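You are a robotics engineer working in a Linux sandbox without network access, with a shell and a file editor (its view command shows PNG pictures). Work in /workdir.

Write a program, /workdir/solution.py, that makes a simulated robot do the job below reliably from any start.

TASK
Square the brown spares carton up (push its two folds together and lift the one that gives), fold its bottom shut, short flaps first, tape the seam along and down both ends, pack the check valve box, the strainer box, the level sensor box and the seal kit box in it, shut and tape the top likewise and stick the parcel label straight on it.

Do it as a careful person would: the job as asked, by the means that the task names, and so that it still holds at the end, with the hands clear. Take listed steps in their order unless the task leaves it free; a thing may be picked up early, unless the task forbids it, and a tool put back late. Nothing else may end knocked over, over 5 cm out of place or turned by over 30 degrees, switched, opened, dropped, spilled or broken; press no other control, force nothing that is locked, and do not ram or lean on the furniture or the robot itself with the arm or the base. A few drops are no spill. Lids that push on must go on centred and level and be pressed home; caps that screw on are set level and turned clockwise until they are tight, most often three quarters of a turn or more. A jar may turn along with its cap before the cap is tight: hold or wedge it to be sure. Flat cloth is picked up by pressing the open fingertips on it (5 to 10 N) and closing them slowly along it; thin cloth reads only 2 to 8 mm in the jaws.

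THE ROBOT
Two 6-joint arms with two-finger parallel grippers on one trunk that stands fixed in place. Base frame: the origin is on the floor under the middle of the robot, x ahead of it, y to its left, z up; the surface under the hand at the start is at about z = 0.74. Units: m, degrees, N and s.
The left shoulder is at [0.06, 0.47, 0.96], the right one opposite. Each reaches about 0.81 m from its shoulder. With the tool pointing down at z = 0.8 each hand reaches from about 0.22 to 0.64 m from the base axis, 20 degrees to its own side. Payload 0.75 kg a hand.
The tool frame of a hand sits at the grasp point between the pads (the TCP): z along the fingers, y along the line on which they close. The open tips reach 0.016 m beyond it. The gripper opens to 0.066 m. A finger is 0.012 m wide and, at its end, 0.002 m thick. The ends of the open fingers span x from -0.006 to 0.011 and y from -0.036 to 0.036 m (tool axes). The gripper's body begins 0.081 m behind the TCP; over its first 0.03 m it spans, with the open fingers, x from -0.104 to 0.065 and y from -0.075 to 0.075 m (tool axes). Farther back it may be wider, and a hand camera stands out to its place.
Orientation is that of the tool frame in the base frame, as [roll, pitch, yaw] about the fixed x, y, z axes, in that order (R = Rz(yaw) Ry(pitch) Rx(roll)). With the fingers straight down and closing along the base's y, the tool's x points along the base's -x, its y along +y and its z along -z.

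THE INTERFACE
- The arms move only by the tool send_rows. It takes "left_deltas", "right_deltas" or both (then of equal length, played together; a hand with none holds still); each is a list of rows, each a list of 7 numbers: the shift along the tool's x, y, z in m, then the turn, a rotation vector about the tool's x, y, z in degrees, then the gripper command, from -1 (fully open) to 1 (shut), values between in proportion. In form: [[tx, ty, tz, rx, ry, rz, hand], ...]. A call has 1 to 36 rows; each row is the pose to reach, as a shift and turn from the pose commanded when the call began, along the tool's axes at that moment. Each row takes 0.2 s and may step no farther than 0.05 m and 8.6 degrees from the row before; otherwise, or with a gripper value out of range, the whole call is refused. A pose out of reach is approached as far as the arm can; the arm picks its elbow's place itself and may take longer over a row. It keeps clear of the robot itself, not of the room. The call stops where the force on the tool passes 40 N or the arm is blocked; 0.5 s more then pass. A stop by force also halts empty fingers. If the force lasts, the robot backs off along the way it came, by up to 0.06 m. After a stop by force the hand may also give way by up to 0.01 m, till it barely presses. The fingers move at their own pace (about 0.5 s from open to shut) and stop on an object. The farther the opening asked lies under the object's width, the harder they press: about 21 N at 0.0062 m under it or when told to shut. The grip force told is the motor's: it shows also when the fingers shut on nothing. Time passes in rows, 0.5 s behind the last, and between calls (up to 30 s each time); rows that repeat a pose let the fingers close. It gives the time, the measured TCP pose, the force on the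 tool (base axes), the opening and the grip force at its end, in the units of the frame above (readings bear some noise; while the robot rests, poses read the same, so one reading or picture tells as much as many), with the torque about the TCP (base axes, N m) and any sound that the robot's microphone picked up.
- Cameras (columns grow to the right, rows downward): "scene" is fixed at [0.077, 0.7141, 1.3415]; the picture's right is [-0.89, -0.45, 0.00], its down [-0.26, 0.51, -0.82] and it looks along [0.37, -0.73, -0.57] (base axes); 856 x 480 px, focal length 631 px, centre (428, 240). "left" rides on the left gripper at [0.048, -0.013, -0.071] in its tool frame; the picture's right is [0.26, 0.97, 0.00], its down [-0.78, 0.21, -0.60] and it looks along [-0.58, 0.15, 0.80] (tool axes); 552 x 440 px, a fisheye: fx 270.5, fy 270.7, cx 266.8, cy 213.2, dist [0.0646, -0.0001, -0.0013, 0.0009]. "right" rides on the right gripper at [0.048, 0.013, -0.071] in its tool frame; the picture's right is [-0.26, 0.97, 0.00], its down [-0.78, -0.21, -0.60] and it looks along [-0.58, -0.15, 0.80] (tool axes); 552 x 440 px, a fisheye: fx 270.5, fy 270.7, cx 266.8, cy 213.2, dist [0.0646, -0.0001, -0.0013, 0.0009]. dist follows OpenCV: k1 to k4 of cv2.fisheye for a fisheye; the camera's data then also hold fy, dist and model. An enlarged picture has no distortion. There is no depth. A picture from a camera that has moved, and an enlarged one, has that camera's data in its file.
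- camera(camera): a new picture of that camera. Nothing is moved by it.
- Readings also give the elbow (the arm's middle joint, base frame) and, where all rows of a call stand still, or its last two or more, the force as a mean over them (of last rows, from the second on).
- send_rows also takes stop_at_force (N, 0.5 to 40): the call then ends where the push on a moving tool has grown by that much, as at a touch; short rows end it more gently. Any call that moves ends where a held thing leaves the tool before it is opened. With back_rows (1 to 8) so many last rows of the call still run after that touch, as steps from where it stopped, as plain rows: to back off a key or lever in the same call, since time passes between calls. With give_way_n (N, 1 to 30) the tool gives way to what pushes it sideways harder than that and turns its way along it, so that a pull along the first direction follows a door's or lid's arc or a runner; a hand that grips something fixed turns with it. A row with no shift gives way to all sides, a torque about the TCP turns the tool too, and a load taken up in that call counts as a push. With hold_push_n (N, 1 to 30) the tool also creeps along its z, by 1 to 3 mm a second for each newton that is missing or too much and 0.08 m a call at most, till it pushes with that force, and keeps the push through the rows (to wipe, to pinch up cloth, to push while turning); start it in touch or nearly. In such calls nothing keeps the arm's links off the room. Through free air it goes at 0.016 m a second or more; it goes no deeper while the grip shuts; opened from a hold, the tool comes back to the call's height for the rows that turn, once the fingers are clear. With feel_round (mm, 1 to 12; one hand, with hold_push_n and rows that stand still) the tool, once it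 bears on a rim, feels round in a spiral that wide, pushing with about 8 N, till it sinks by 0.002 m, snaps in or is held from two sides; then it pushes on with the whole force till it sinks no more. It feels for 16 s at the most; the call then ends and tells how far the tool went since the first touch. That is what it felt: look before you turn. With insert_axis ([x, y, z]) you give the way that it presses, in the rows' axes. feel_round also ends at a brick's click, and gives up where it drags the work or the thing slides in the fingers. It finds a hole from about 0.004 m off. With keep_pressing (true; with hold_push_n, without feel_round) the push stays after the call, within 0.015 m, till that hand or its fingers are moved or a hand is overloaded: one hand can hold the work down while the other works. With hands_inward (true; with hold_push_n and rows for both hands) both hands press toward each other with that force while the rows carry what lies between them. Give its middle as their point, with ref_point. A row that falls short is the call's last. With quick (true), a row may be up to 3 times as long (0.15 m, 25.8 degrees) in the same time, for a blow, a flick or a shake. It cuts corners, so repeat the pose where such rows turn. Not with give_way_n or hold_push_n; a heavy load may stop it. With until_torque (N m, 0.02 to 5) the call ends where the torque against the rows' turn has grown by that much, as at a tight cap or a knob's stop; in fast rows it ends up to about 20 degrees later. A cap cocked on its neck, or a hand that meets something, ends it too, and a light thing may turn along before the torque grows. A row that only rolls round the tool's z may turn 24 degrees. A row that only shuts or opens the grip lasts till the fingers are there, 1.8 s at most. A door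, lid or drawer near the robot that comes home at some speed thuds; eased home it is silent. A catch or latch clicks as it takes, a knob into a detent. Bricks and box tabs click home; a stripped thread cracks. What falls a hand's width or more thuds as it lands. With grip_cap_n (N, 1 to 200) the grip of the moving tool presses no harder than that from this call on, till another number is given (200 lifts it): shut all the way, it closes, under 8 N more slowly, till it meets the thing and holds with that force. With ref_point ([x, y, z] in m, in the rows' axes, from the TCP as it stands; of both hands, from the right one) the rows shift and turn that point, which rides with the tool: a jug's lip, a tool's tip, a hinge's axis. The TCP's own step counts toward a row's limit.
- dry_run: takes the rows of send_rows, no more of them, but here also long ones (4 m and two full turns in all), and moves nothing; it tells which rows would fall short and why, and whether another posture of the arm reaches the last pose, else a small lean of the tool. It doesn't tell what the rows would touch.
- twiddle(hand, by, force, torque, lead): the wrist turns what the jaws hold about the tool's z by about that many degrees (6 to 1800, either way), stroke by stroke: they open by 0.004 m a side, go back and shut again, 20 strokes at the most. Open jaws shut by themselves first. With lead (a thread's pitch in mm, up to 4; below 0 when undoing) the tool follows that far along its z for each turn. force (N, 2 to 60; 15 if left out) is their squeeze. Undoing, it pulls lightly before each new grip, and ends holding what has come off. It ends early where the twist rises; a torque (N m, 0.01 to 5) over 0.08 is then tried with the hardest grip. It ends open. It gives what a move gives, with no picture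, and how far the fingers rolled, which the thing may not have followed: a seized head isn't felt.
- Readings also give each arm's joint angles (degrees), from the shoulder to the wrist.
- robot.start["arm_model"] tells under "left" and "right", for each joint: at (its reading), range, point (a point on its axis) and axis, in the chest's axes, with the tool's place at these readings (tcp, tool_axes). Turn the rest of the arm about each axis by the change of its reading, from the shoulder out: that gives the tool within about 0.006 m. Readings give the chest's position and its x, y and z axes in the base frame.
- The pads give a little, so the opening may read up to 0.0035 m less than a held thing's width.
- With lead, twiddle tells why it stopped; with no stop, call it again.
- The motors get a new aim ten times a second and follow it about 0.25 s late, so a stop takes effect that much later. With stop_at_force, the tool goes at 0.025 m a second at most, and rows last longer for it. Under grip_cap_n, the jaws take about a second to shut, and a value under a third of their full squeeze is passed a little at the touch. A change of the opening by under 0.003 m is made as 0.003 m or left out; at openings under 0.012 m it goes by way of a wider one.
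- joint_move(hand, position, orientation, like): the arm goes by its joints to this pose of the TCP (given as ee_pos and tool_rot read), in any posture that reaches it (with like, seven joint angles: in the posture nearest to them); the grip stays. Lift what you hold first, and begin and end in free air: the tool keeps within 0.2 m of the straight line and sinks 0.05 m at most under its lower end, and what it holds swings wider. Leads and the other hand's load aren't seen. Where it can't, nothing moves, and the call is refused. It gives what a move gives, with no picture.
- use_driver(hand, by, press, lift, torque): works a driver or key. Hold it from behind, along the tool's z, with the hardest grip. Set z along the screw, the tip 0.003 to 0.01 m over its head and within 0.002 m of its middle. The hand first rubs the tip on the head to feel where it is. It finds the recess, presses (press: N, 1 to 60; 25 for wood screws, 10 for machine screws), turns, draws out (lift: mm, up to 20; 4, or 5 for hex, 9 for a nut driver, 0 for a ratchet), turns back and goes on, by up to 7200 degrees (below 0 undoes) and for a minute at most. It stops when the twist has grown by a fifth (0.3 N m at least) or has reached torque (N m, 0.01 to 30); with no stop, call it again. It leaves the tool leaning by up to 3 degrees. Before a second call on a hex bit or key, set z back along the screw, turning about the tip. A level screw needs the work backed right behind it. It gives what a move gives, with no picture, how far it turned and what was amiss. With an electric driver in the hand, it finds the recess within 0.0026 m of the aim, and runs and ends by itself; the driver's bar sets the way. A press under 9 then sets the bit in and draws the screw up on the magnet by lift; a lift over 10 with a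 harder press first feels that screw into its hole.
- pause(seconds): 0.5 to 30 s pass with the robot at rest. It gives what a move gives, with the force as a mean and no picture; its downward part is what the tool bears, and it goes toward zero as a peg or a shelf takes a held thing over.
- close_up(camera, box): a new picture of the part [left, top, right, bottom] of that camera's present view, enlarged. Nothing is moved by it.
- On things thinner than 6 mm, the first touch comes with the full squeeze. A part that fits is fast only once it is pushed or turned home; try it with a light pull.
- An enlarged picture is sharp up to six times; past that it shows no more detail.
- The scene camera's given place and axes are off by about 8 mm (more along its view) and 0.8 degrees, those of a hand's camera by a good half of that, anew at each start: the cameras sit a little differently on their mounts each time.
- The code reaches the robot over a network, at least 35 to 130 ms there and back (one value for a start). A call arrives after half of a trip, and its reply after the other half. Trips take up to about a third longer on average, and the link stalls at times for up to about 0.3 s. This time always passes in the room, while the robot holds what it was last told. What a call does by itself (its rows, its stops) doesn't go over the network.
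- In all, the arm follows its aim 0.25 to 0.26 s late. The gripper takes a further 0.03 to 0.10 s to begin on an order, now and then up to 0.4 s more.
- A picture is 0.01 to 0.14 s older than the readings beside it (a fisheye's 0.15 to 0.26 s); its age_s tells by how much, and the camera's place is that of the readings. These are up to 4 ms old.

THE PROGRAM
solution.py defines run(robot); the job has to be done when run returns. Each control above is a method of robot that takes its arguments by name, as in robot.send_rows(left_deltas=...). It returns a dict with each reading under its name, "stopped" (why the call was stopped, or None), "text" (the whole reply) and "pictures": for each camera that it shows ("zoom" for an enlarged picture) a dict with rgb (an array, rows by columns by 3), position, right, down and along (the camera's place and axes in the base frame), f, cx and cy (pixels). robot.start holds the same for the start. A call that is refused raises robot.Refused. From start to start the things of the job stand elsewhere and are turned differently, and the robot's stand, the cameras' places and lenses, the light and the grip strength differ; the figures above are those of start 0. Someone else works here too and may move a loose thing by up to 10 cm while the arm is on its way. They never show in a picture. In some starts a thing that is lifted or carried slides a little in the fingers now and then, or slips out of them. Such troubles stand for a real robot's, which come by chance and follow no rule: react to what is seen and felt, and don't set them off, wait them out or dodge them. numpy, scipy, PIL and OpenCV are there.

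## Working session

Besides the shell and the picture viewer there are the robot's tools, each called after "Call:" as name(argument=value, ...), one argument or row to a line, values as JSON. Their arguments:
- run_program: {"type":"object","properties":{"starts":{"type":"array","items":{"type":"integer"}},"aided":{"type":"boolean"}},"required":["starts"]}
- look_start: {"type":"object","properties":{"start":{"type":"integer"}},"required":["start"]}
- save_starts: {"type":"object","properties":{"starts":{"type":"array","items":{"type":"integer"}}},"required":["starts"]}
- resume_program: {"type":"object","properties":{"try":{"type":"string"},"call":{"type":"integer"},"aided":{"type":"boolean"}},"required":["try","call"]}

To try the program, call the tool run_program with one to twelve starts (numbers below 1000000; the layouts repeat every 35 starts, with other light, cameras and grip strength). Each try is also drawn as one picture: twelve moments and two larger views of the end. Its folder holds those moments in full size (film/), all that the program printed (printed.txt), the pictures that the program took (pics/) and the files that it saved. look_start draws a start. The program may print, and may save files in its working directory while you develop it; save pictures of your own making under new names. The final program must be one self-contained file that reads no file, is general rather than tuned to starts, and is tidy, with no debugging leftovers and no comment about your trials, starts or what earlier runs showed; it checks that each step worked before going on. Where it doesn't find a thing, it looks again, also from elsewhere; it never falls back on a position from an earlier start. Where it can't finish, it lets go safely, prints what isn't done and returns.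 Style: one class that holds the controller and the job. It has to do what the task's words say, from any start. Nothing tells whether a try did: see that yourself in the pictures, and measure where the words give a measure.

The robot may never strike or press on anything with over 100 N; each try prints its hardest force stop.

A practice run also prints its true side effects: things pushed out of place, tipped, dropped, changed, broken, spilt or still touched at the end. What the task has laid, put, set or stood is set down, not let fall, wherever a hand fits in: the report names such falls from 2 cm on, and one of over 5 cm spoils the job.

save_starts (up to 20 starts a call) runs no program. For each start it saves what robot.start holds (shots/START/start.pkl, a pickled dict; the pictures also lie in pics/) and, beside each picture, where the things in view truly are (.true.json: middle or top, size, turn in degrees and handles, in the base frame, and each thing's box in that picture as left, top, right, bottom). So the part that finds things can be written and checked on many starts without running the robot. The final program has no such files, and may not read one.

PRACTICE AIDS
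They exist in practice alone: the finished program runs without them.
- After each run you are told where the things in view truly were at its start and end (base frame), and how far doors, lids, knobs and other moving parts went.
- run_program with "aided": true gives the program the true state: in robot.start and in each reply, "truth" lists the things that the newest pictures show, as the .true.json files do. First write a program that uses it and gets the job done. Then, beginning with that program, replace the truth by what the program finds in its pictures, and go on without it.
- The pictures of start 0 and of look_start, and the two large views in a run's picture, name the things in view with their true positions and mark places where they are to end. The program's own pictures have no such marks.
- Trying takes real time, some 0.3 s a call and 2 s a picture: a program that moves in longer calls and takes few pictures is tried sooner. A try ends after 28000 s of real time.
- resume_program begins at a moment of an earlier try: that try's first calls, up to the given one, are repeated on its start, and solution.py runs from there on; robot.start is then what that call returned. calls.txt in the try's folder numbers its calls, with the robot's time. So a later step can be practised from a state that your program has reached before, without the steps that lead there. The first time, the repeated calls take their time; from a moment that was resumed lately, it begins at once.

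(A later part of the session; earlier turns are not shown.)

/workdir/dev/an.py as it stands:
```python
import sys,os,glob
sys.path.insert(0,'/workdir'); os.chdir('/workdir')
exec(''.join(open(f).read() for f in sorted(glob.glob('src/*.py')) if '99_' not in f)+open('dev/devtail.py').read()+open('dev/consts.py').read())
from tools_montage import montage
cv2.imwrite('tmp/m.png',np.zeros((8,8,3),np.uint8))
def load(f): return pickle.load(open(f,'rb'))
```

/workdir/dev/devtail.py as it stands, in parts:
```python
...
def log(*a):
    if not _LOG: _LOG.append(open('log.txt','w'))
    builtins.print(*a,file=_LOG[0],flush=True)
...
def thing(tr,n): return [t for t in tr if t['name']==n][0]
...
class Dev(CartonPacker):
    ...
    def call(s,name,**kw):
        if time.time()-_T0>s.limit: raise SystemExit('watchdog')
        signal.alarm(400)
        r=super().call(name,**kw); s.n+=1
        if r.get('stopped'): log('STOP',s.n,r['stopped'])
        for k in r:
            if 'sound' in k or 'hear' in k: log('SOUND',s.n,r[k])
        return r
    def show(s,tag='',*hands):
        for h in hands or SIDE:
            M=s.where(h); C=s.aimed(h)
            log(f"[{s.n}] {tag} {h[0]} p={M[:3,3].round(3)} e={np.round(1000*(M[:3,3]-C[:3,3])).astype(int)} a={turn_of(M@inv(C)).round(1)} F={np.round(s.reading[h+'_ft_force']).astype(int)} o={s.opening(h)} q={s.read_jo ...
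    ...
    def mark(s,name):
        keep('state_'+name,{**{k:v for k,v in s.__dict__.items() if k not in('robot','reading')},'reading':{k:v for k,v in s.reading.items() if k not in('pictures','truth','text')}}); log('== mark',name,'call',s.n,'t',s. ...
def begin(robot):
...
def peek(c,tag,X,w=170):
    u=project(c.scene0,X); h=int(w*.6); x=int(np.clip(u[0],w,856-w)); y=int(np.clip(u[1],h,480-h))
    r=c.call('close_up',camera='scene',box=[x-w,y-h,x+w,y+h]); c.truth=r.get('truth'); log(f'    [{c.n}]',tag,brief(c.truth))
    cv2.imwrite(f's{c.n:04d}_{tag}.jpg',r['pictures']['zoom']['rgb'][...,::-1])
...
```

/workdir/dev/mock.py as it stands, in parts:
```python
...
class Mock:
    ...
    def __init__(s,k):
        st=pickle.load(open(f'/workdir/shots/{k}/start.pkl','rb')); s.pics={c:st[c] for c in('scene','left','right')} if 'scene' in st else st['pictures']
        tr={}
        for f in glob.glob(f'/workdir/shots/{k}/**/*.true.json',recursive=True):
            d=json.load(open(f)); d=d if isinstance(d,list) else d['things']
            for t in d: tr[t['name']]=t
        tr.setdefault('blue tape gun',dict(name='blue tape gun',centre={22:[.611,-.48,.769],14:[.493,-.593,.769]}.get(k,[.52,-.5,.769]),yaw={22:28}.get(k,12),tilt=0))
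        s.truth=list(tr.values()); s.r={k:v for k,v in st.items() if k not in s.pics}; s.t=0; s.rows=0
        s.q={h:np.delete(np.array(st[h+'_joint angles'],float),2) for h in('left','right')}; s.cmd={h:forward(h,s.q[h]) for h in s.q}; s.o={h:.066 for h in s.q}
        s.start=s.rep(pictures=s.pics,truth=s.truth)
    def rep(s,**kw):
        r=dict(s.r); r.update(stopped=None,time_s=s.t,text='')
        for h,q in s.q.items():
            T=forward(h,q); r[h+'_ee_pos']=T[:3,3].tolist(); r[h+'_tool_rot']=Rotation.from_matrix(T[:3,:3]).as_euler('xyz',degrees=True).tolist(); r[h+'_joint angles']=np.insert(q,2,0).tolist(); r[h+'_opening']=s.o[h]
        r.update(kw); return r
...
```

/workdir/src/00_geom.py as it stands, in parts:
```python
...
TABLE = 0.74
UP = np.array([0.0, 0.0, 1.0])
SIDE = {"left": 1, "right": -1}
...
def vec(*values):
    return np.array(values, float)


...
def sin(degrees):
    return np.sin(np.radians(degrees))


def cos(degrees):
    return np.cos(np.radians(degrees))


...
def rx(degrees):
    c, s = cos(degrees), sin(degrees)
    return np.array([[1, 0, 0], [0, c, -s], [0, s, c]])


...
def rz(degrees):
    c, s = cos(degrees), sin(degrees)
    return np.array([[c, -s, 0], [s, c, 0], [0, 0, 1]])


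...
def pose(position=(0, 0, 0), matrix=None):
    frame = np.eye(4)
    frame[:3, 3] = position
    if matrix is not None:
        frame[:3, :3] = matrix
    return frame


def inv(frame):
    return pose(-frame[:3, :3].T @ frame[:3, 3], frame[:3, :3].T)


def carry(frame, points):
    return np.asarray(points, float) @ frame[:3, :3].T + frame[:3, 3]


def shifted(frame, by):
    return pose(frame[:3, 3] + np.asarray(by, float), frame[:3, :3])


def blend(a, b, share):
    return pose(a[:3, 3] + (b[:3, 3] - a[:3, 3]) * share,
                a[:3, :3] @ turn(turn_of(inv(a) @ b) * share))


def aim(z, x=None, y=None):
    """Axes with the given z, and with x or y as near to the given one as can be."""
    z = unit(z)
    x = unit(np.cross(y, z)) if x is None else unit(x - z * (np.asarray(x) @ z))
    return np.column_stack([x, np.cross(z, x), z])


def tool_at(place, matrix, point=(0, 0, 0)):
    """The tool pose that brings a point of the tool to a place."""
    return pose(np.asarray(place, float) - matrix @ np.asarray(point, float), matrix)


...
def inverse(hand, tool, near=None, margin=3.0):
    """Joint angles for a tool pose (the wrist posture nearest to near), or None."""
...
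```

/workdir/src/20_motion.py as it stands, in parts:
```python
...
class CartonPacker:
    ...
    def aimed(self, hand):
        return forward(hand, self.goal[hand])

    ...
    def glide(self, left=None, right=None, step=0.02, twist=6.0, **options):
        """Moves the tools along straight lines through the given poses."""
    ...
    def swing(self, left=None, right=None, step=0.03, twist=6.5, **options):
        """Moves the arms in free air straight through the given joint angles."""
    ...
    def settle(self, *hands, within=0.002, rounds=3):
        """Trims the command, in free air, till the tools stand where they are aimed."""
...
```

View /workdir/tmp/m.png

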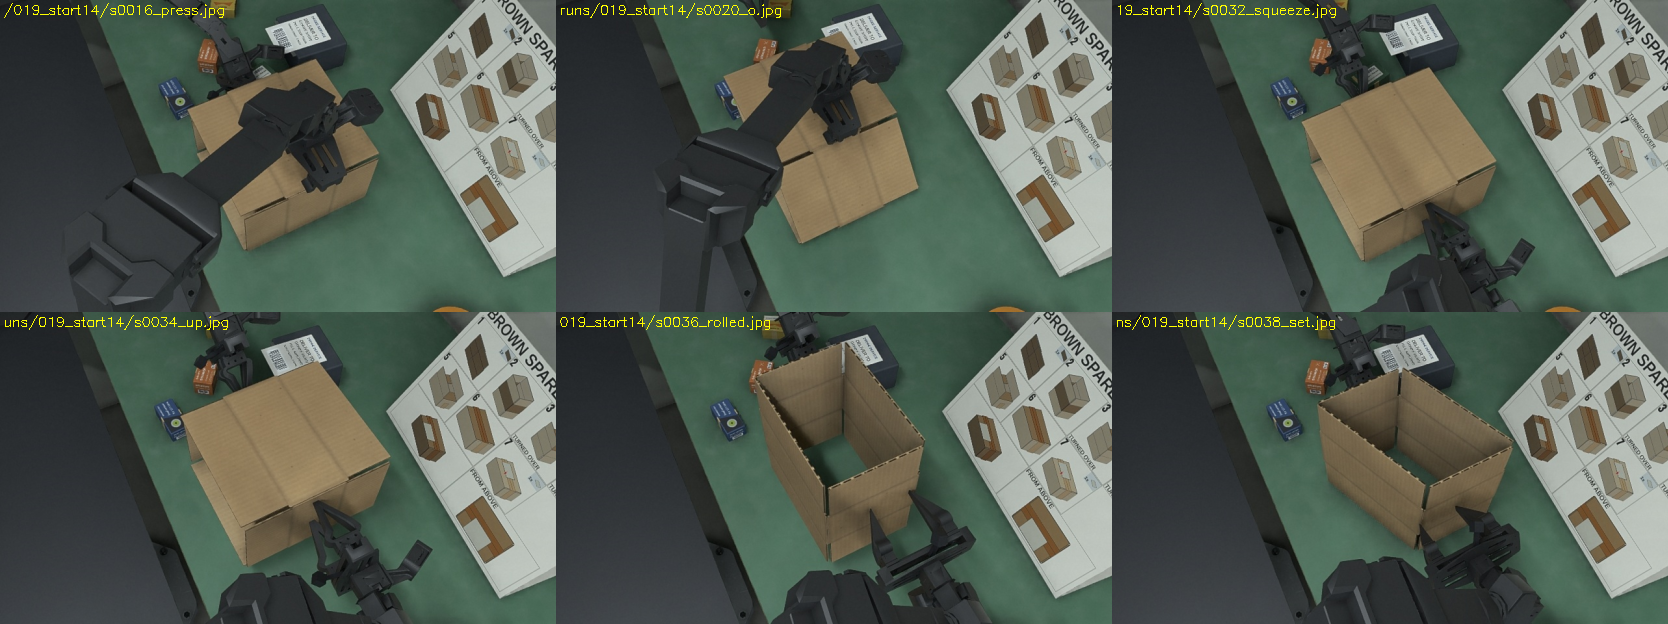

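```bash
cd /workdir
cat > dev/x6.py <<'E'
def stand_truth(c):
    t=thing(c.truth,'brown spares carton'); w=[x['now'] for x in c.truth if x['name'].endswith(('left wall','right wall'))]; th=w[0] if w else 90
    R=rz(t['yaw']+180); return pose(vec(*t['centre'][:2],TABLE)+R@vec(-.075*cos(th),-.075*sin(th),0),R)
def grab(c):
    t=thing(c.truth,'brown spares carton'); C=pose((*t['centre'][:2],TABLE),rz(t['yaw'])); ex,ey=C[:3,0],C[:3,1]; mid=carry(C,(.0,0,.14))
    def tip(hand,x,z,a):
        s=SIDE[hand]; R=aim(s*ex*sin(a)-UP*cos(a),-ey)
        return tool_at(carry(C,(x,-.032,z)),R,(0,0,.016))
    L=lambda x,z,a: tip('left',x,z,a); R=lambda x,z,a: tip('right',x,z,a)
    c.glide([L(-.17,.15,50),L(-.14,.1,55)],[R(.17,.2,45),R(.14,.1,90)],grips={'right':-1},rest=1); c.settle('left','right')
    c.glide(L(-.118,.1,55),R(.118,.1,90),step=.005,rest=1)
    c.glide(L(-.109,.1,55),R(.108,.1,90),step=.003,rest=1); c.show('squeeze'); peek(c,'squeeze',mid,250)
    A=pose(carry(C,(0,-.032,.1)),C[:3,:3]); l0=inv(A)@c.aimed('left'); r0=inv(A)@c.aimed('right')
    goal=pose((.435,-.145,0),rz(-98))
    def both(share,z,roll):
        B=blend(A,goal,share); B[2,3]=TABLE+z
        return B@l0,B@pose(matrix=rx(-roll))@r0
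    def go(*W,**k): c.glide([w[0] for w in W],[w[1] for w in W],**k)
    go(both(0,.2,0),both(.5,.2,45),both(1,.2,90),step=.012,twist=5,rest=1); c.show('rolled'); peek(c,'rolled',mid,250)
    go(both(1,.163,90),step=.008,twist=4,rest=1); c.show('set'); peek(c,'set',mid,250)
    ex=goal[:3,0]
    c.glide(shifted(c.aimed('left'),-ex*.05),shifted(c.aimed('right'),ex*.05),step=.008,rest=1); peek(c,'free',mid,250)
    c.K=stand_truth(c); log(c.K); c.mark('free')
def shorts(c):
    K=c.K; X,Y=K[:3,0],K[:3,1]; mid=carry(K,(0,0,.17)); H=.168
    def tip(hand,a,r,t,off=.002):
        s=SIDE[hand]; R=aim(-s*X*sin(t)-UP*cos(t),s*X)
        return tool_at(carry(K,(s*(.11-r*sin(a)+off*cos(a)),0,H+r*cos(a)+off*sin(a))),R,(-.007*np.clip((100-t-a)/10,-1,1),0,.016))
    def go(W,**k): c.glide([tip('left',*w) for w in W],[tip('right',*w) for w in W],**k)
    c.glide(shifted(c.aimed('left'),UP*.05),shifted(c.aimed('right'),UP*.06),grips={'left':1,'right':1})
    go([(0,.055,55,.04),(0,.055,55,.015)],rest=1); c.settle('left','right'); peek(c,'pre',mid,200)
    tilt=lambda a: np.interp(a,[0,60,130,150],[55,50,28,15])
    last=0
    for most,hold in ((90,0),(90,10),(110,0),(125,0),(140,0)):
        go([(a,.055,tilt(a)) for a in np.arange(last,most+1,5)],rest=1); peek(c,f'f{most}',mid,200); c.show(most)
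        if hold: c.call('pause',seconds=hold)
        go([(a,.055,tilt(a)) for a in np.arange(most,most-71,-10)],rest=1); peek(c,f'r{most}',mid,200); last=most-70
        c.mark(f'r{most}')
def run(robot):
    c=begin(robot); grab(c); shorts(c)
E
./mk dev/x6.py 019_start14 rest;  timeout 100 python3 dev/mock.py 14;  cut -c1-150 tmp/mock/log.txt | grep ' p='
```

```text
resume call 26
  mock: unreachable left [ 0.382 -0.026  0.949]
  mock: unreachable left [ 0.386 -0.024  0.951]
  mock: unreachable left [ 0.39  -0.023  0.953]
  mock: unreachable left [ 0.393 -0.021  0.955]
  mock: unreachable left [ 0.397 -0.019  0.957]
  mock: unreachable left [ 0.401 -0.018  0.959]
  mock: unreachable left [ 0.401 -0.018  0.959]
  mock: unreachable left [ 0.401 -0.011  0.953]
  mock: unreachable left [0.409 0.005 1.005]
  mock: unreachable left [ 0.408 -0.006  1.017]
14 FAILED     ~~^^^^^^^^^^^^^^^^^^^^^^^^^^^^^^^^^^^^^^^^^^^
  File "solution.py", line 495, in go
    def go(W,**k): c.glide([tip('left',*w) for w in W],[tip('right',*w) for w in W],**k)
                   ~~~~~~~^^^^^^^^^^^^^^^^^^^^^^^^^^^^^^^^^^^^^^^^^^^^^^^^^^^^^^^^^^^^^^
  File "solution.py", line 340, in glide
    raise Trouble(f"the {hand} hand cannot reach {way[leg + 1][:3, 3].round(3)}")
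<run_path>.Trouble: the right hand cannot reach [ 0.428 -0.423  0.966]

[32] squeeze l p=[0.327 0.014 0.849] e=[-50  92   0] a=[43.8 -1.  -0.3] F=[0 0 1] o=0.0 q=[58 34 81  5 56 59]
[32] squeeze r p=[ 0.34  -0.252  0.863] e=[-50  72  23] a=[-3.9  0.8 -1.7] F=[0 1 1] o=0.066 q=[  3  36 132  92  88 -78]
[34] rolled l p=[ 0.38  -0.034  0.946] e=[-72 -10  -3] a=[43.3 -1.4  2.9] F=[0 0 1] o=0.0 q=[54 53 28 11 94 53]
[34] rolled r p=[ 0.373 -0.188  0.962] e=[-44  80  22] a=[-3.8  0.1 -1.6] F=[0 1 1] o=0.066 q=[ 16  16 133 112  75  27]
[36] set l p=[0.403 0.005 0.93 ] e=[-49  29  18] a=[43.3 -0.3  0.3] F=[0 0 1] o=0.0 q=[49 47 42 13 89 45]
[36] set r p=[ 0.374 -0.191  0.917] e=[-44  76  14] a=[-3.4  0.9 -1.5] F=[0 1 1] o=0.066 q=[ 16  25 133 114  79  20]
```

```bash
cd /workdir; python3 - <<'E'
s=open('dev/mock.py').read()
s=s.replace("        s.start=s.rep(","""        if g.get('STATE'):
            import zlib,base64; d=pickle.loads(zlib.decompress(base64.b64decode(g['STATE']))); s.cmd=dict(d['command']); s.truth=d.get('truth') or s.truth
            s.q={h:np.delete(np.array(d['reading'][h+'_joint angles'],float),2) for h in s.q}
        s.start=s.rep(""")
open('dev/mock.py','w').write(s)
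s=open('dev/x6.py').read()
s=s.replace("R=aim(-s*X*sin(t)-UP*cos(t),s*X)","R=aim(-s*X*sin(t)-UP*cos(t),UP-s*X)").replace("(-.007*np.clip((100-t-a)/10,-1,1),0,.016)","(.007*np.clip((100-t-a)/10,-1,1),0,.016)")
s=s.replace("    go([(0,.055,55,.04),(0,.055,55,.015)]","    c.swing(*[inverse(h,tip(h,0,.055,55,.06),c.goal[h]) for h in SIDE]); go([(0,.055,55,.015)]")
s=s.replace("c.K=stand_truth(c);","c.K=stand_truth(c) if thing(c.truth,'brown spares carton')['tilt']>80 else pose((.41,-.14,TABLE),rz(82));")
open('dev/x6.py','w').write(s)
E
./mk dev/x6.py 019_start14 rest;  timeout 100 python3 dev/mock.py 14;  cut -c1-150 tmp/mock/log.txt | grep ' p='
```

```text
resume call 26
14 FAILED     ~~^^^^^^^^^^^^^^^^^^^^^^^^^^^^^^^^^^^^^^^^^^^^^^^^^^^^^^^^^^^^^
  File "solution.py", line 495, in go
    def go(W,**k): c.glide([tip('left',*w) for w in W],[tip('right',*w) for w in W],**k)
                   ~~~~~~~^^^^^^^^^^^^^^^^^^^^^^^^^^^^^^^^^^^^^^^^^^^^^^^^^^^^^^^^^^^^^^
  File "solution.py", line 340, in glide
    raise Trouble(f"the {hand} hand cannot reach {way[leg + 1][:3, 3].round(3)}")
<run_path>.Trouble: the left hand cannot reach [ 0.42  -0.068  0.885]

[30] squeeze l p=[ 0.377 -0.078  0.851] e=[0 0 2] a=[-0.1 -0.   0.1] F=[0 0 1] o=0.0 q=[ 51  43  82  81  31 -11]
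[30] squeeze r p=[ 0.389 -0.323  0.844] e=[0 1 4] a=[-0.3 -0.6  0. ] F=[0 1 1] o=0.066 q=[ -9  45 117  80  95 -74]
[32] rolled l p=[ 0.453 -0.022  0.952] e=[1 2 3] a=[-0.2 -0.1  0. ] F=[0 0 1] o=0.0 q=[38 41 64 59 58  5]
[32] rolled r p=[ 0.417 -0.267  0.948] e=[-1  1  8] a=[-0.1 -0.9 -0.1] F=[0 1 1] o=0.066 q=[  0  25 125  99  88  28]
[34] set l p=[ 0.453 -0.022  0.912] e=[1 2 0] a=[-0.1  0.2  0.3] F=[0 0 1] o=0.0 q=[38 44 67 63 56 -1]
[34] set r p=[ 0.418 -0.267  0.903] e=[0 1 0] a=[ 0.  -0.1  0.1] F=[0 1 1] o=0.066 q=[  0  33 124  99  89  22]
[44] 90 l p=[ 0.418 -0.081  0.93 ] e=[0 0 4] a=[-0.1 -0.1 -0.1] F=[0 0 1] o=0.0 q=[ 48  49  46  36  63 120]
[44] 90 r p=[ 0.402 -0.2    0.928] e=[1 0 1] a=[-0.1 -0.3  0.1] F=[0 1 1] o=0.0 q=[ 23   9 115  53  47  86]
[48] 90 l p=[ 0.418 -0.081  0.93 ] e=[0 0 4] a=[-0.1 -0.1 -0.1] F=[0 0 1] o=0.0 q=[ 48  49  46  36  63 120]
[48] 90 r p=[ 0.402 -0.2    0.928] e=[1 0 1] a=[-0.1 -0.3  0.1] F=[0 1 1] o=0.0 q=[ 23   9 115  53  47  86]
[53] 110 l p=[ 0.418 -0.08   0.912] e=[0 0 4] a=[-0.1 -0.2 -0.1] F=[0 0 1] o=0.0 q=[ 49  53  39  29  68 125]
[53] 110 r p=[ 0.402 -0.2    0.91 ] e=[1 0 2] a=[-0.1 -0.4  0.1] F=[0 1 1] o=0.0 q=[ 25  11 113  44  45  94]
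[57] 125 l p=[ 0.419 -0.075  0.9  ] e=[0 0 4] a=[-0.1 -0.2 -0.1] F=[0 0 1] o=0.0 q=[ 50  56  35  24  72 129]
[57] 125 r p=[ 0.402 -0.205  0.897] e=[1 0 2] a=[-0.  -0.4  0.1] F=[0 1 1] o=0.0 q=[ 26  12 112  37  45 100]
```

```bash
cd /workdir; sed -i 's/goal=pose((.435,-.145,0)/goal=pose((.41,-.122,0)/; s/pose((.41,-.14,TABLE),rz(82))/pose((.385,-.118,TABLE),rz(82))/; s/\[55,50,28,15\]/[55,50,30,22]/' dev/x6.py; ./mk dev/x6.py 019_start14 rest;  timeout 100 python3 dev/mock.py 14;  cut -c1-150 tmp/mock/log.txt | grep ' p=' | tail -4
```

```text
resume call 26
14 ok t=70
[57] 125 l p=[ 0.394 -0.053  0.899] e=[0 0 4] a=[-0.1 -0.2 -0.1] F=[0 0 1] o=0.0 q=[ 50  44  58  28  60 123]
[57] 125 r p=[ 0.377 -0.183  0.897] e=[1 0 2] a=[-0.  -0.4  0.1] F=[0 1 1] o=0.0 q=[ 31  10 116  40  41 100]
[61] 140 l p=[ 0.395 -0.045  0.888] e=[0 0 4] a=[-0.1 -0.2 -0.1] F=[0 0 1] o=0.0 q=[ 50  46  55  22  64 126]
[61] 140 r p=[ 0.375 -0.191  0.886] e=[0 0 2] a=[-0.1 -0.2  0.2] F=[0 1 1] o=0.0 q=[ 32  11 114  32  43 108]
```

Call:
resume_program(
  try="019_start14",
  call=26,
  aided=true,
)

```text
start 14: the program ran to its end; ended at 124 s after 37 calls; force stops 0; side effects: none; picture: runs/020_start14/film.png
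truly, at the start (base frame, m): brown spares carton middle [0.417, -0.181, 0.742], turned -88.0 degrees; check valve box middle [0.47, 0.027, 0.757], turned -165.0 degrees; brown spares carton inside top [0.375, -0.183, 0.818], turned -88.0 degrees; strainer box middle [0.405, 0.126, 0.76], turned 55.0 degrees; level sensor box middle [0.302, 0.059, 0.755], turned 96.0 degrees; seal kit box middle [0.488, 0.253, 0.754], turned 151.0 degrees; parcel label middle [0.577, 0.062, 0.815], turned -93.0 degrees; brown spares carton left bottom flap middle [0.333, -0.149, 0.748], turned to 0.0 degrees (shut 90.0, open 0.0); brown spares carton left wall middle [0.415, -0.146, 0.748], turned to 2.0 degrees (shut 90.0, open 0.0); brown spares carton front bottom flap middle [0.33, -0.185, 0.742], turned to 0.0 degrees (shut 90.0, open 0.0); brown spares carton left top flap middle [0.498, -0.143, 0.748], turned to 0.0 degrees (shut 90.0, open 0.0); brown spares carton front top flap middle [0.503, -0.178, 0.742], turned to 0.0 degrees (shut 90.0, open 0.0); brown spares carton back bottom flap middle [0.336, -0.334, 0.751], turned to 0.0 degrees (shut 90.0, open 0.0); brown spares carton back wall middle [0.422, -0.331, 0.751], turned to 178.0 degrees (shut 90.0, open 0.0); brown spares carton back top flap middle [0.508, -0.328, 0.751], turned to 0.0 degrees (shut 90.0, open 0.0); label feeder middle [0.603, 0.061, 0.777], turned -93.0 degrees
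truly, at the end (base frame, m): brown spares carton middle [0.421, -0.159, 0.742], turned -93.0 degrees; check valve box middle [0.47, 0.027, 0.757], turned -165.0 degrees; brown spares carton inside top [0.379, -0.157, 0.818], turned -93.0 degrees; strainer box middle [0.405, 0.127, 0.76], turned 55.0 degrees; level sensor box middle [0.302, 0.059, 0.755], turned 96.0 degrees; seal kit box middle [0.488, 0.253, 0.754], turned 151.0 degrees; parcel label middle [0.577, 0.062, 0.815], turned -93.0 degrees; brown spares carton back bottom flap middle [0.33, -0.236, 0.87], turned to 1.6 degrees (shut 90.0, open 0.0); brown spares carton back wall middle [0.416, -0.241, 0.871], turned to 123.4 degrees (shut 90.0, open 0.0); brown spares carton left wall middle [0.424, -0.089, 0.807], turned to 56.6 degrees (shut 90.0, open 0.0); brown spares carton left bottom flap middle [0.342, -0.084, 0.807], turned to -0.0 degrees (shut 90.0, open 0.0); brown spares carton back top flap middle [0.502, -0.246, 0.871], turned to 0.0 degrees (shut 90.0, open 0.0); brown spares carton left top flap middle [0.507, -0.093, 0.807], turned to -0.0 degrees (shut 90.0, open 0.0); brown spares carton right bottom flap middle [0.33, -0.307, 0.805], turned to -0.2 degrees (shut 90.0, open 0.0); brown spares carton right wall middle [0.412, -0.312, 0.805], turned to 56.6 degrees (shut 90.0, open 0.0); brown spares carton front bottom flap middle [0.334, -0.154, 0.742], turned to 1.0 degrees (shut 90.0, open 0.0)
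truly, parts that move: brown spares carton left bottom flap turns from 90 (shut) to 0 (open) degrees: 0 at the start, 0 to 0 on the way, -0 at the end; brown spares carton left wall turns from 90 (shut) to 0 (open) degrees: 2 at the start, 2 to 135.1 on the way, 56.6 at the end; brown spares carton front bottom flap turns from 90 (shut) to 0 (open) degrees: 0 at the start, 0 to 1 on the way, 1 at the end; brown spares carton left top flap turns from 90 (shut) to 0 (open) degrees: 0 at the start, 0 to 0 on the way, -0 at the end; brown spares carton front top flap turns from 90 (shut) to 0 (open) degrees: 0 at the start, 0 to 0.8 on the way, 0.7 at the end; brown spares carton back bottom flap turns from 90 (shut) to 0 (open) degrees: 0 at the start, 0 to 9.8 on the way, 1.6 at the end; brown spares carton back wall turns from 90 (shut) to 0 (open) degrees: 178 at the start, 45 to 178 on the way, 123.4 at the end; brown spares carton back top flap turns from 90 (shut) to 0 (open) degrees: 0 at the start, 0 to 0 on the way, 0 at the end
```

```bash
cd /workdir; ./lg 020_start14 | head -16; ./mt 020_start14 3 0.65 31 33 35
```

```text
[30] squeeze l p=[ 0.38  -0.073  0.844] e=[ 3  5 -5] a=[0.3 0.1 0.5] F=[-10  20   5] o=0.0 q=[ 50  43  83  82  31 -12]
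[30] squeeze r p=[ 0.392 -0.327  0.84 ] e=[ 2 -4  0] a=[ 0.2  0.3 -0.4] F=[  7 -10  -5] o=0.066 q=[-10  46 116  80  96 -73]
    [31] squeeze C=[0.416, -0.197, 0.742] yaw -87.0 tilt 0 lw=90 rw=90
[32] rolled l p=[ 0.427 -0.002  0.95 ] e=[0 0 0] a=[-0.3  0.   0.1] F=[-14   8   0] o=0.0 q=[38 34 77 63 56 -2]
[32] rolled r p=[ 0.392 -0.244  0.937] e=[-1  1 -3] a=[-0.2  0.4  0. ] F=[ 10  -1 -12] o=0.066 q=[  5  24 130 103  86  24]
    [33] rolled C=[0.414, -0.169, 0.742] yaw -92.0 tilt 0 lw=81 
[34] set l p=[ 0.428 -0.001  0.913] e=[1 0 1] a=[-0.3  0.1 -0.1] F=[ 2 -2  5] o=0.0 q=[38 38 79 66 54 -7]
[34] set r p=[ 0.392 -0.243  0.921] e=[-1  2 18] a=[ 1.4 -1.9  0.6] F=[-14  -5  32] o=0.066 q=[  5  29 129 104  89  19]
    [35] set C=[0.415, -0.168, 0.742] yaw -91.0 tilt 0 bbf=10 lw=82 rw=82
    [37] free C=[0.42, -0.166, 0.742] yaw -93.0 tilt 0 bbf=2 lw=63 rw=63
[[ 0.1392 -0.9903  0.      0.385 ]
 [ 0.9903  0.1392  0.     -0.118 ]
 [ 0.      0.      1.      0.74  ]
 [ 0.      0.      0.      1.    ]]
== mark free call 37 t 72.0 wall 58
    [42] pre C=[0.42, -0.166, 0.742] yaw -93.0 tilt 0 bbf=2 fbf=1 lw=63 rw=63
```

View /workdir/tmp/m.png

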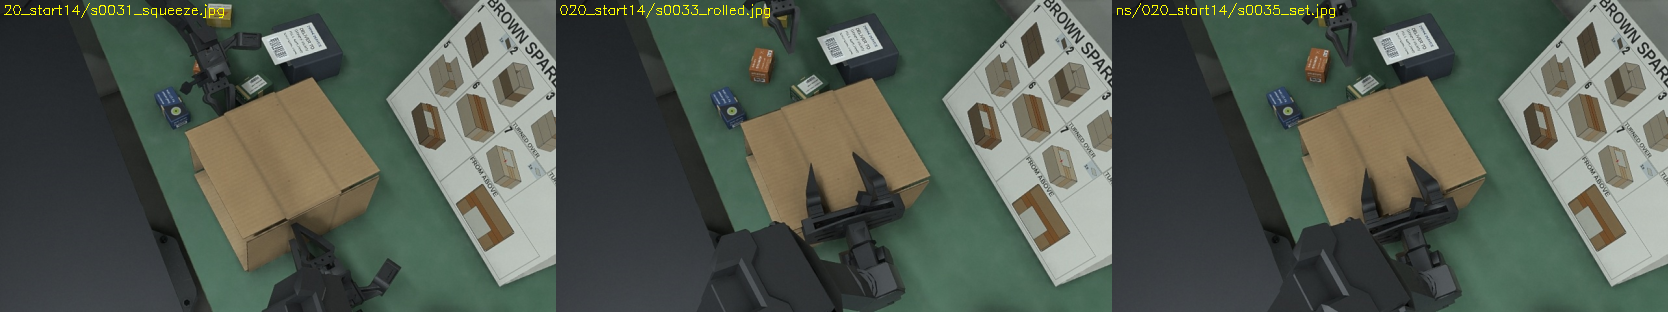

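```bash
cd /workdir; ls runs/020_start14/film; sed -n 25,40p runs/020_start14/calls.txt | cut -c1-150; python3 - <<'E'
s=open('dev/x6.py').read()
s=s.replace("c.glide(L(-.109,.1,55),R(.108,.1,90),step=.003,rest=1)","c.glide(L(-.104,.1,55),R(.103,.1,90),step=.003,rest=1)")
s=s.replace("    go(both(0,.2,0),both(.5,.2,45),both(1,.2,90),step=.012,twist=5,rest=1); c.show('rolled'); peek(c,'rolled',mid,250)\n",
"""    for w in ((0,.13,0),(0,.2,0),(0,.2,45),(0,.2,90),(.5,.2,90),(1,.2,90)):
        go(both(*w),step=.01,twist=5,rest=1); c.show(w); peek(c,'roll',mid,250)
        assert MOCK or thing(c.truth,'brown spares carton')['centre'][2]>.75
""")
s="MOCK=__name__=='<run_path>'\n"+s
open('dev/x6.py','w').write(s)
E
./mk dev/x6.py 019_start14 rest;  timeout 100 python3 dev/mock.py 14
```

```text
00_0s.png
01_13s.png
02_20s.png
03_34s.png
04_39s.png
05_58s.png
06_68s.png
07_79s.png
08_86s.png
09_108s.png
10_115s.png
11_124s.png
25 52.8 s pause
26 52.9 s close_up
27 56.9 s send_rows
28 57.9 s send_rows
29 59.6 s send_rows
30 61.2 s send_rows
31 61.3 s close_up
32 67.9 s send_rows
33 68.0 s close_up
34 69.8 s send_rows
35 69.8 s close_up
36 72.0 s send_rows
37 72.1 s close_up
38 73.3 s send_rows
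39 76.7 s send_rows
40 78.0 s send_rows
resume call 26
14 ok t=76
```

Call:
resume_program(
  try="019_start14",
  call=26,
  aided=true,
)

```text
start 14: the program ran to its end; ended at 131 s after 47 calls; force stops 0; side effects: pk carton left bottom is still touched; pk carton right bottom is still touched; picture: runs/021_start14/film.png
truly, at the start (base frame, m): brown spares carton middle [0.417, -0.181, 0.742], turned -88.0 degrees; check valve box middle [0.47, 0.027, 0.757], turned -165.0 degrees; brown spares carton inside top [0.375, -0.183, 0.818], turned -88.0 degrees; strainer box middle [0.405, 0.126, 0.76], turned 55.0 degrees; level sensor box middle [0.302, 0.059, 0.755], turned 96.0 degrees; seal kit box middle [0.488, 0.253, 0.754], turned 151.0 degrees; parcel label middle [0.577, 0.062, 0.815], turned -93.0 degrees; brown spares carton left bottom flap middle [0.333, -0.149, 0.748], turned to 0.0 degrees (shut 90.0, open 0.0); brown spares carton left wall middle [0.415, -0.146, 0.748], turned to 2.0 degrees (shut 90.0, open 0.0); brown spares carton front bottom flap middle [0.33, -0.185, 0.742], turned to 0.0 degrees (shut 90.0, open 0.0); brown spares carton left top flap middle [0.498, -0.143, 0.748], turned to 0.0 degrees (shut 90.0, open 0.0); brown spares carton front top flap middle [0.503, -0.178, 0.742], turned to 0.0 degrees (shut 90.0, open 0.0); brown spares carton back bottom flap middle [0.336, -0.334, 0.751], turned to 0.0 degrees (shut 90.0, open 0.0); brown spares carton back wall middle [0.422, -0.331, 0.751], turned to 178.0 degrees (shut 90.0, open 0.0); brown spares carton back top flap middle [0.508, -0.328, 0.751], turned to 0.0 degrees (shut 90.0, open 0.0); label feeder middle [0.603, 0.061, 0.777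], turned -93.0 degrees
truly, at the end (base frame, m): brown spares carton middle [0.31, -0.102, 0.864], turned -100.0 degrees; check valve box middle [0.47, 0.027, 0.757], turned -165.0 degrees; brown spares carton inside top [0.385, -0.115, 0.906], turned -100.0 degrees; strainer box middle [0.405, 0.127, 0.76], turned 55.0 degrees; level sensor box middle [0.302, 0.059, 0.755], turned 96.0 degrees; seal kit box middle [0.488, 0.253, 0.754], turned 151.0 degrees; parcel label middle [0.577, 0.062, 0.815], turned -93.0 degrees; brown spares carton left bottom flap middle [0.397, -0.043, 0.922], turned to 68.6 degrees (shut 90.0, open 0.0); brown spares carton right bottom flap middle [0.373, -0.194, 0.922], turned to 68.3 degrees (shut 90.0, open 0.0); brown spares carton left wall middle [0.404, -0.008, 0.864], turned to 87.4 degrees (shut 90.0, open 0.0); brown spares carton right wall middle [0.365, -0.229, 0.864], turned to 87.4 degrees (shut 90.0, open 0.0); brown spares carton back bottom flap middle [0.461, -0.135, 0.95], turned to -1.5 degrees (shut 90.0, open 0.0); brown spares carton front bottom flap middle [0.309, -0.102, 0.95], turned to -1.1 degrees (shut 90.0, open 0.0); brown spares carton back wall middle [0.46, -0.135, 0.864], turned to 92.6 degrees (shut 90.0, open 0.0); brown spares carton left top flap middle [0.404, -0.008, 0.782], turned to -0.0 degrees (shut 90.0, open 0.0); brown spares carton right top flap middle [0.365, -0.229, 0.782], turned to -0.0 degrees (shut 90.0, open 0.0)
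truly, parts that move: brown spares carton left bottom flap turns from 90 (shut) to 0 (open) degrees: 0 at the start, 0 to 94.1 on the way, 68.6 at the end; brown spares carton left wall turns from 90 (shut) to 0 (open) degrees: 2 at the start, 2 to 89.7 on the way, 87.4 at the end; brown spares carton front bottom flap turns from 90 (shut) to 0 (open) degrees: 0 at the start, -1.1 to 0.5 on the way, -1.1 at the end; brown spares carton left top flap turns from 90 (shut) to 0 (open) degrees: 0 at the start, 0 to 0 on the way, -0 at the end; brown spares carton front top flap turns from 90 (shut) to 0 (open) degrees: 0 at the start, 0 to 0 on the way, 0 at the end; brown spares carton back bottom flap turns from 90 (shut) to 0 (open) degrees: 0 at the start, -1.5 to 0 on the way, -1.5 at the end; brown spares carton back wall turns from 90 (shut) to 0 (open) degrees: 178 at the start, 90.4 to 178 on the way, 92.6 at the end; brown spares carton back top flap turns from 90 (shut) to 0 (open) degrees: 0 at the start, 0 to 0 on the way, 0 at the end
```

```bash
cd /workdir; ./lg 021_start14
```

```text
[30] squeeze l p=[ 0.387 -0.073  0.844] e=[10 10 -5] a=[ 0.8 -0.3  0.6] F=[-13  30   8] o=0.0 q=[ 50  44  81  80  31 -10]
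[30] squeeze r p=[ 0.394 -0.327  0.84 ] e=[ 5 -9  0] a=[ 0.2  0.3 -1.2] F=[  8 -19  -5] o=0.066 q=[-10  46 117  80  96 -74]
    [31] squeeze C=[0.421, -0.198, 0.742] yaw -88.0 tilt 0 lw=90 rw=90
[32] (0, 0.13, 0) l p=[ 0.386 -0.071  0.866] e=[  9  11 -13] a=[ 1.6 -0.1  0.7] F=[ 2  8 -9] o=0.0 q=[50 41 81 73 32 -2]
[32] (0, 0.13, 0) r p=[ 0.394 -0.325  0.867] e=[ 4 -7 -3] a=[-0.4  0.4 -1.4] F=[ 10 -15 -13] o=0.066 q=[-10  40 119  81  95 -70]
    [33] roll C=[0.421, -0.197, 0.766] yaw -88.0 tilt 1 lw=89 rw=89
[34] (0, 0.2, 0) l p=[ 0.387 -0.072  0.934] e=[ 11  11 -15] a=[1.7 0.3 0.7] F=[-2 16 -9] o=0.0 q=[50 35 78 59 36 14]
[34] (0, 0.2, 0) r p=[ 0.393 -0.326  0.938] e=[ 4 -7 -2] a=[-0.1  0.3 -1.6] F=[ 13 -18 -10] o=0.066 q=[-10  28 122  82  97 -61]
    [35] roll C=[0.421, -0.197, 0.836] yaw -88.0 tilt 2 lw=88 rw=88
[36] (0, 0.2, 45) l p=[ 0.387 -0.072  0.935] e=[ 11  10 -14] a=[1.6 0.2 0.7] F=[ 0 14 -2] o=0.0 q=[50 35 78 59 36 14]
[36] (0, 0.2, 45) r p=[ 0.393 -0.326  0.938] e=[ 4 -8 -2] a=[-0.1  0.4 -1.6] F=[  4 -15  -7] o=0.066 q=[-10  28 122  82  97 -16]
    [37] roll C=[0.341, -0.201, 0.838] yaw -89.0 tilt 45 lw=88 rw=88
[38] (0, 0.2, 90) l p=[ 0.388 -0.073  0.938] e=[ 11  10 -11] a=[1.4 0.  0.7] F=[ 0 13 -7] o=0.0 q=[50 35 78 59 36 15]
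[38] (0, 0.2, 90) r p=[ 0.393 -0.327  0.94 ] e=[ 4 -8  0] a=[ 0.1 -0.2 -1.8] F=[  9 -16  -7] o=0.066 q=[-10  28 122  82  98  29]
    [39] roll C=[0.287, -0.203, 0.896] yaw -88.0 tilt 89 lw=89 rw=89
[40] (0.5, 0.2, 90) l p=[ 0.412 -0.035  0.942] e=[10  9 -7] a=[ 1.  -0.3  0.7] F=[ 8  2 -5] o=0.0 q=[43 34 78 62 46  5]
[40] (0.5, 0.2, 90) r p=[ 0.396 -0.288  0.937] e=[ 4 -9 -3] a=[-0.3  0.1 -1.6] F=[ 10 -14 -11] o=0.066 q=[ -4  26 126  92  91  27]
    [41] roll C=[0.3, -0.155, 0.897] yaw -92.0 tilt 90 lw=88 rw=88
[42] (1, 0.2, 90) l p=[0.437 0.005 0.944] e=[11 11 -5] a=[ 0.6 -0.5  1.1] F=[-14  19  -1] o=0.0 q=[37 35 77 62 55 -1]
[42] (1, 0.2, 90) r p=[ 0.398 -0.247  0.936] e=[ 5 -7 -4] a=[-0.3  0.6 -1.5] F=[  9 -12 -12] o=0.066 q=[  4  25 130 104  86  24]
    [43] roll C=[0.314, -0.104, 0.898] yaw -97.0 tilt 90 lw=88 rw=88
[44] set l p=[0.44  0.005 0.912] e=[14 11  0] a=[ 0.4 -0.6  0.9] F=[ 1 12  6] o=0.0 q=[37 38 78 65 53 -7]
[44] set r p=[ 0.396 -0.246  0.902] e=[ 2 -6 -1] a=[-0.3  0.6 -1.7] F=[-11 -14   9] o=0.066 q=[  4  31 130 105  87  18]
    [45] set C=[0.315, -0.103, 0.865] yaw -99.0 tilt 90 lw=89 rw=89
    [47] free C=[0.31, -0.106, 0.864] yaw -98.0 tilt 90 lw=89 rw=89
[[ 0.1392 -0.9903  0.      0.3841]
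 [ 0.9903  0.1392  0.     -0.1173]
 [ 0.      0.      1.      0.74  ]
 [ 0.      0.      0.      1.    ]]
== mark free call 47 t 78.4 wall 27
    [52] pre C=[0.31, -0.106, 0.864] yaw -98.0 tilt 90 lw=89 rw=89
    [54] f90 C=[0.312, -0.1, 0.864] yaw -99.0 tilt 90 lbf=83 lw=88 rbf=83 rw=88
[54] 90 l p=[ 0.398 -0.056  0.931] e=[6 2 4] a=[-0.3 -0.4  0.4] F=[-12  17   1] o=0.0 q=[ 47  40  64  40  55 114]
[54] 90 r p=[ 0.378 -0.177  0.93 ] e=[2 0 3] a=[ 0.4 -0.7 -0.5] F=[ -8 -10   4] o=0.0 q=[ 28   7 118  56  42  87]
    [56] r90 C=[0.311, -0.099, 0.864] yaw -99.0 tilt 90 lbf=42 lw=87 rbf=41 rw=87
== mark r90 call 56 t 92.5 wall 40
    [58] f90 C=[0.312, -0.101, 0.864] yaw -100.0 tilt 90 bbf=-1 lbf=82 lw=87 rbf=82 rw=87
[58] 90 l p=[ 0.398 -0.055  0.932] e=[5 2 5] a=[-0.7 -0.4  0.6] F=[-13  16   1] o=0.0 q=[ 47  40  64  40  55 113]
[58] 90 r p=[ 0.378 -0.176  0.93 ] e=[2 1 4] a=[ 0.4 -0.5 -0.2] F=[-9 -9  4] o=0.0 q=[ 28   7 118  56  43  87]
    [61] r90 C=[0.312, -0.101, 0.864] yaw -99.0 tilt 90 bbf=-1 lbf=48 lw=87 rbf=48 rw=87
== mark r90 call 61 t 109.5 wall 53
    [63] f110 C=[0.314, -0.102, 0.864] yaw -100.0 tilt 90 bbf=-1 fbf=-1 lbf=88 lw=87 rbf=89 rw=87
[63] 110 l p=[ 0.397 -0.057  0.925] e=[ 5  0 16] a=[-1.6 -0.6  0.2] F=[-10  15   9] o=0.0 q=[ 49  42  60  34  58 119]
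[63] 110 r p=[ 0.38  -0.176  0.923] e=[ 4  2 15] a=[ 1.9 -0.8 -1.3] F=[ -8 -14  19] o=0.0 q=[ 30   8 116  48  42  95]
    [65] r110 C=[0.312, -0.101, 0.864] yaw -100.0 tilt 90 bbf=-1 fbf=-1 lbf=50 lw=87 rbf=50 rw=87
== mark r110 call 65 t 116.6 wall 60
    [67] f125 C=[0.316, -0.101, 0.864] yaw -100.0 tilt 90 bbf=-1 fbf=-1 lbf=90 lw=87 rbf=90 rw=87
[67] 125 l p=[ 0.403 -0.053  0.924] e=[10 -1 28] a=[-3.1 -1.1  1. ] F=[-8 16 14] o=0.0 q=[ 49  42  58  29  60 122]
[67] 125 r p=[ 0.382 -0.178  0.922] e=[ 7  5 27] a=[ 2.9 -2.  -1.6] F=[-14 -19  29] o=0.0 q=[ 31   8 115  42  41 101]
    [69] r125 C=[0.311, -0.101, 0.864] yaw -100.0 tilt 90 bbf=-1 fbf=-1 lbf=57 lw=87 rbf=56 rw=87
== mark r125 call 69 t 123.6 wall 68
    [71] f140 C=[0.31, -0.102, 0.864] yaw -100.0 tilt 90 bbf=-1 lbf=94 lw=88 rbf=126 rw=88
[71] 140 l p=[ 0.399 -0.049  0.921] e=[ 5 -4 36] a=[-3.4 -1.   0.8] F=[-11  18  17] o=0.0 q=[ 50  43  55  24  64 127]
[71] 140 r p=[ 0.377 -0.186  0.889] e=[3 4 4] a=[ 0.6 -0.8 -0.6] F=[-8 -6  3] o=0.0 q=[ 32  11 114  32  42 109]
    [73] r140 C=[0.31, -0.102, 0.864] yaw -100.0 tilt 90 bbf=-2 fbf=-1 lbf=69 lw=87 rbf=68 rw=87
== mark r140 call 73 t 130.7 wall 76
```

```bash
cd /workdir; ./mt 021_start14 2 1 56 63 67 71
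```

```text
(no output)
```

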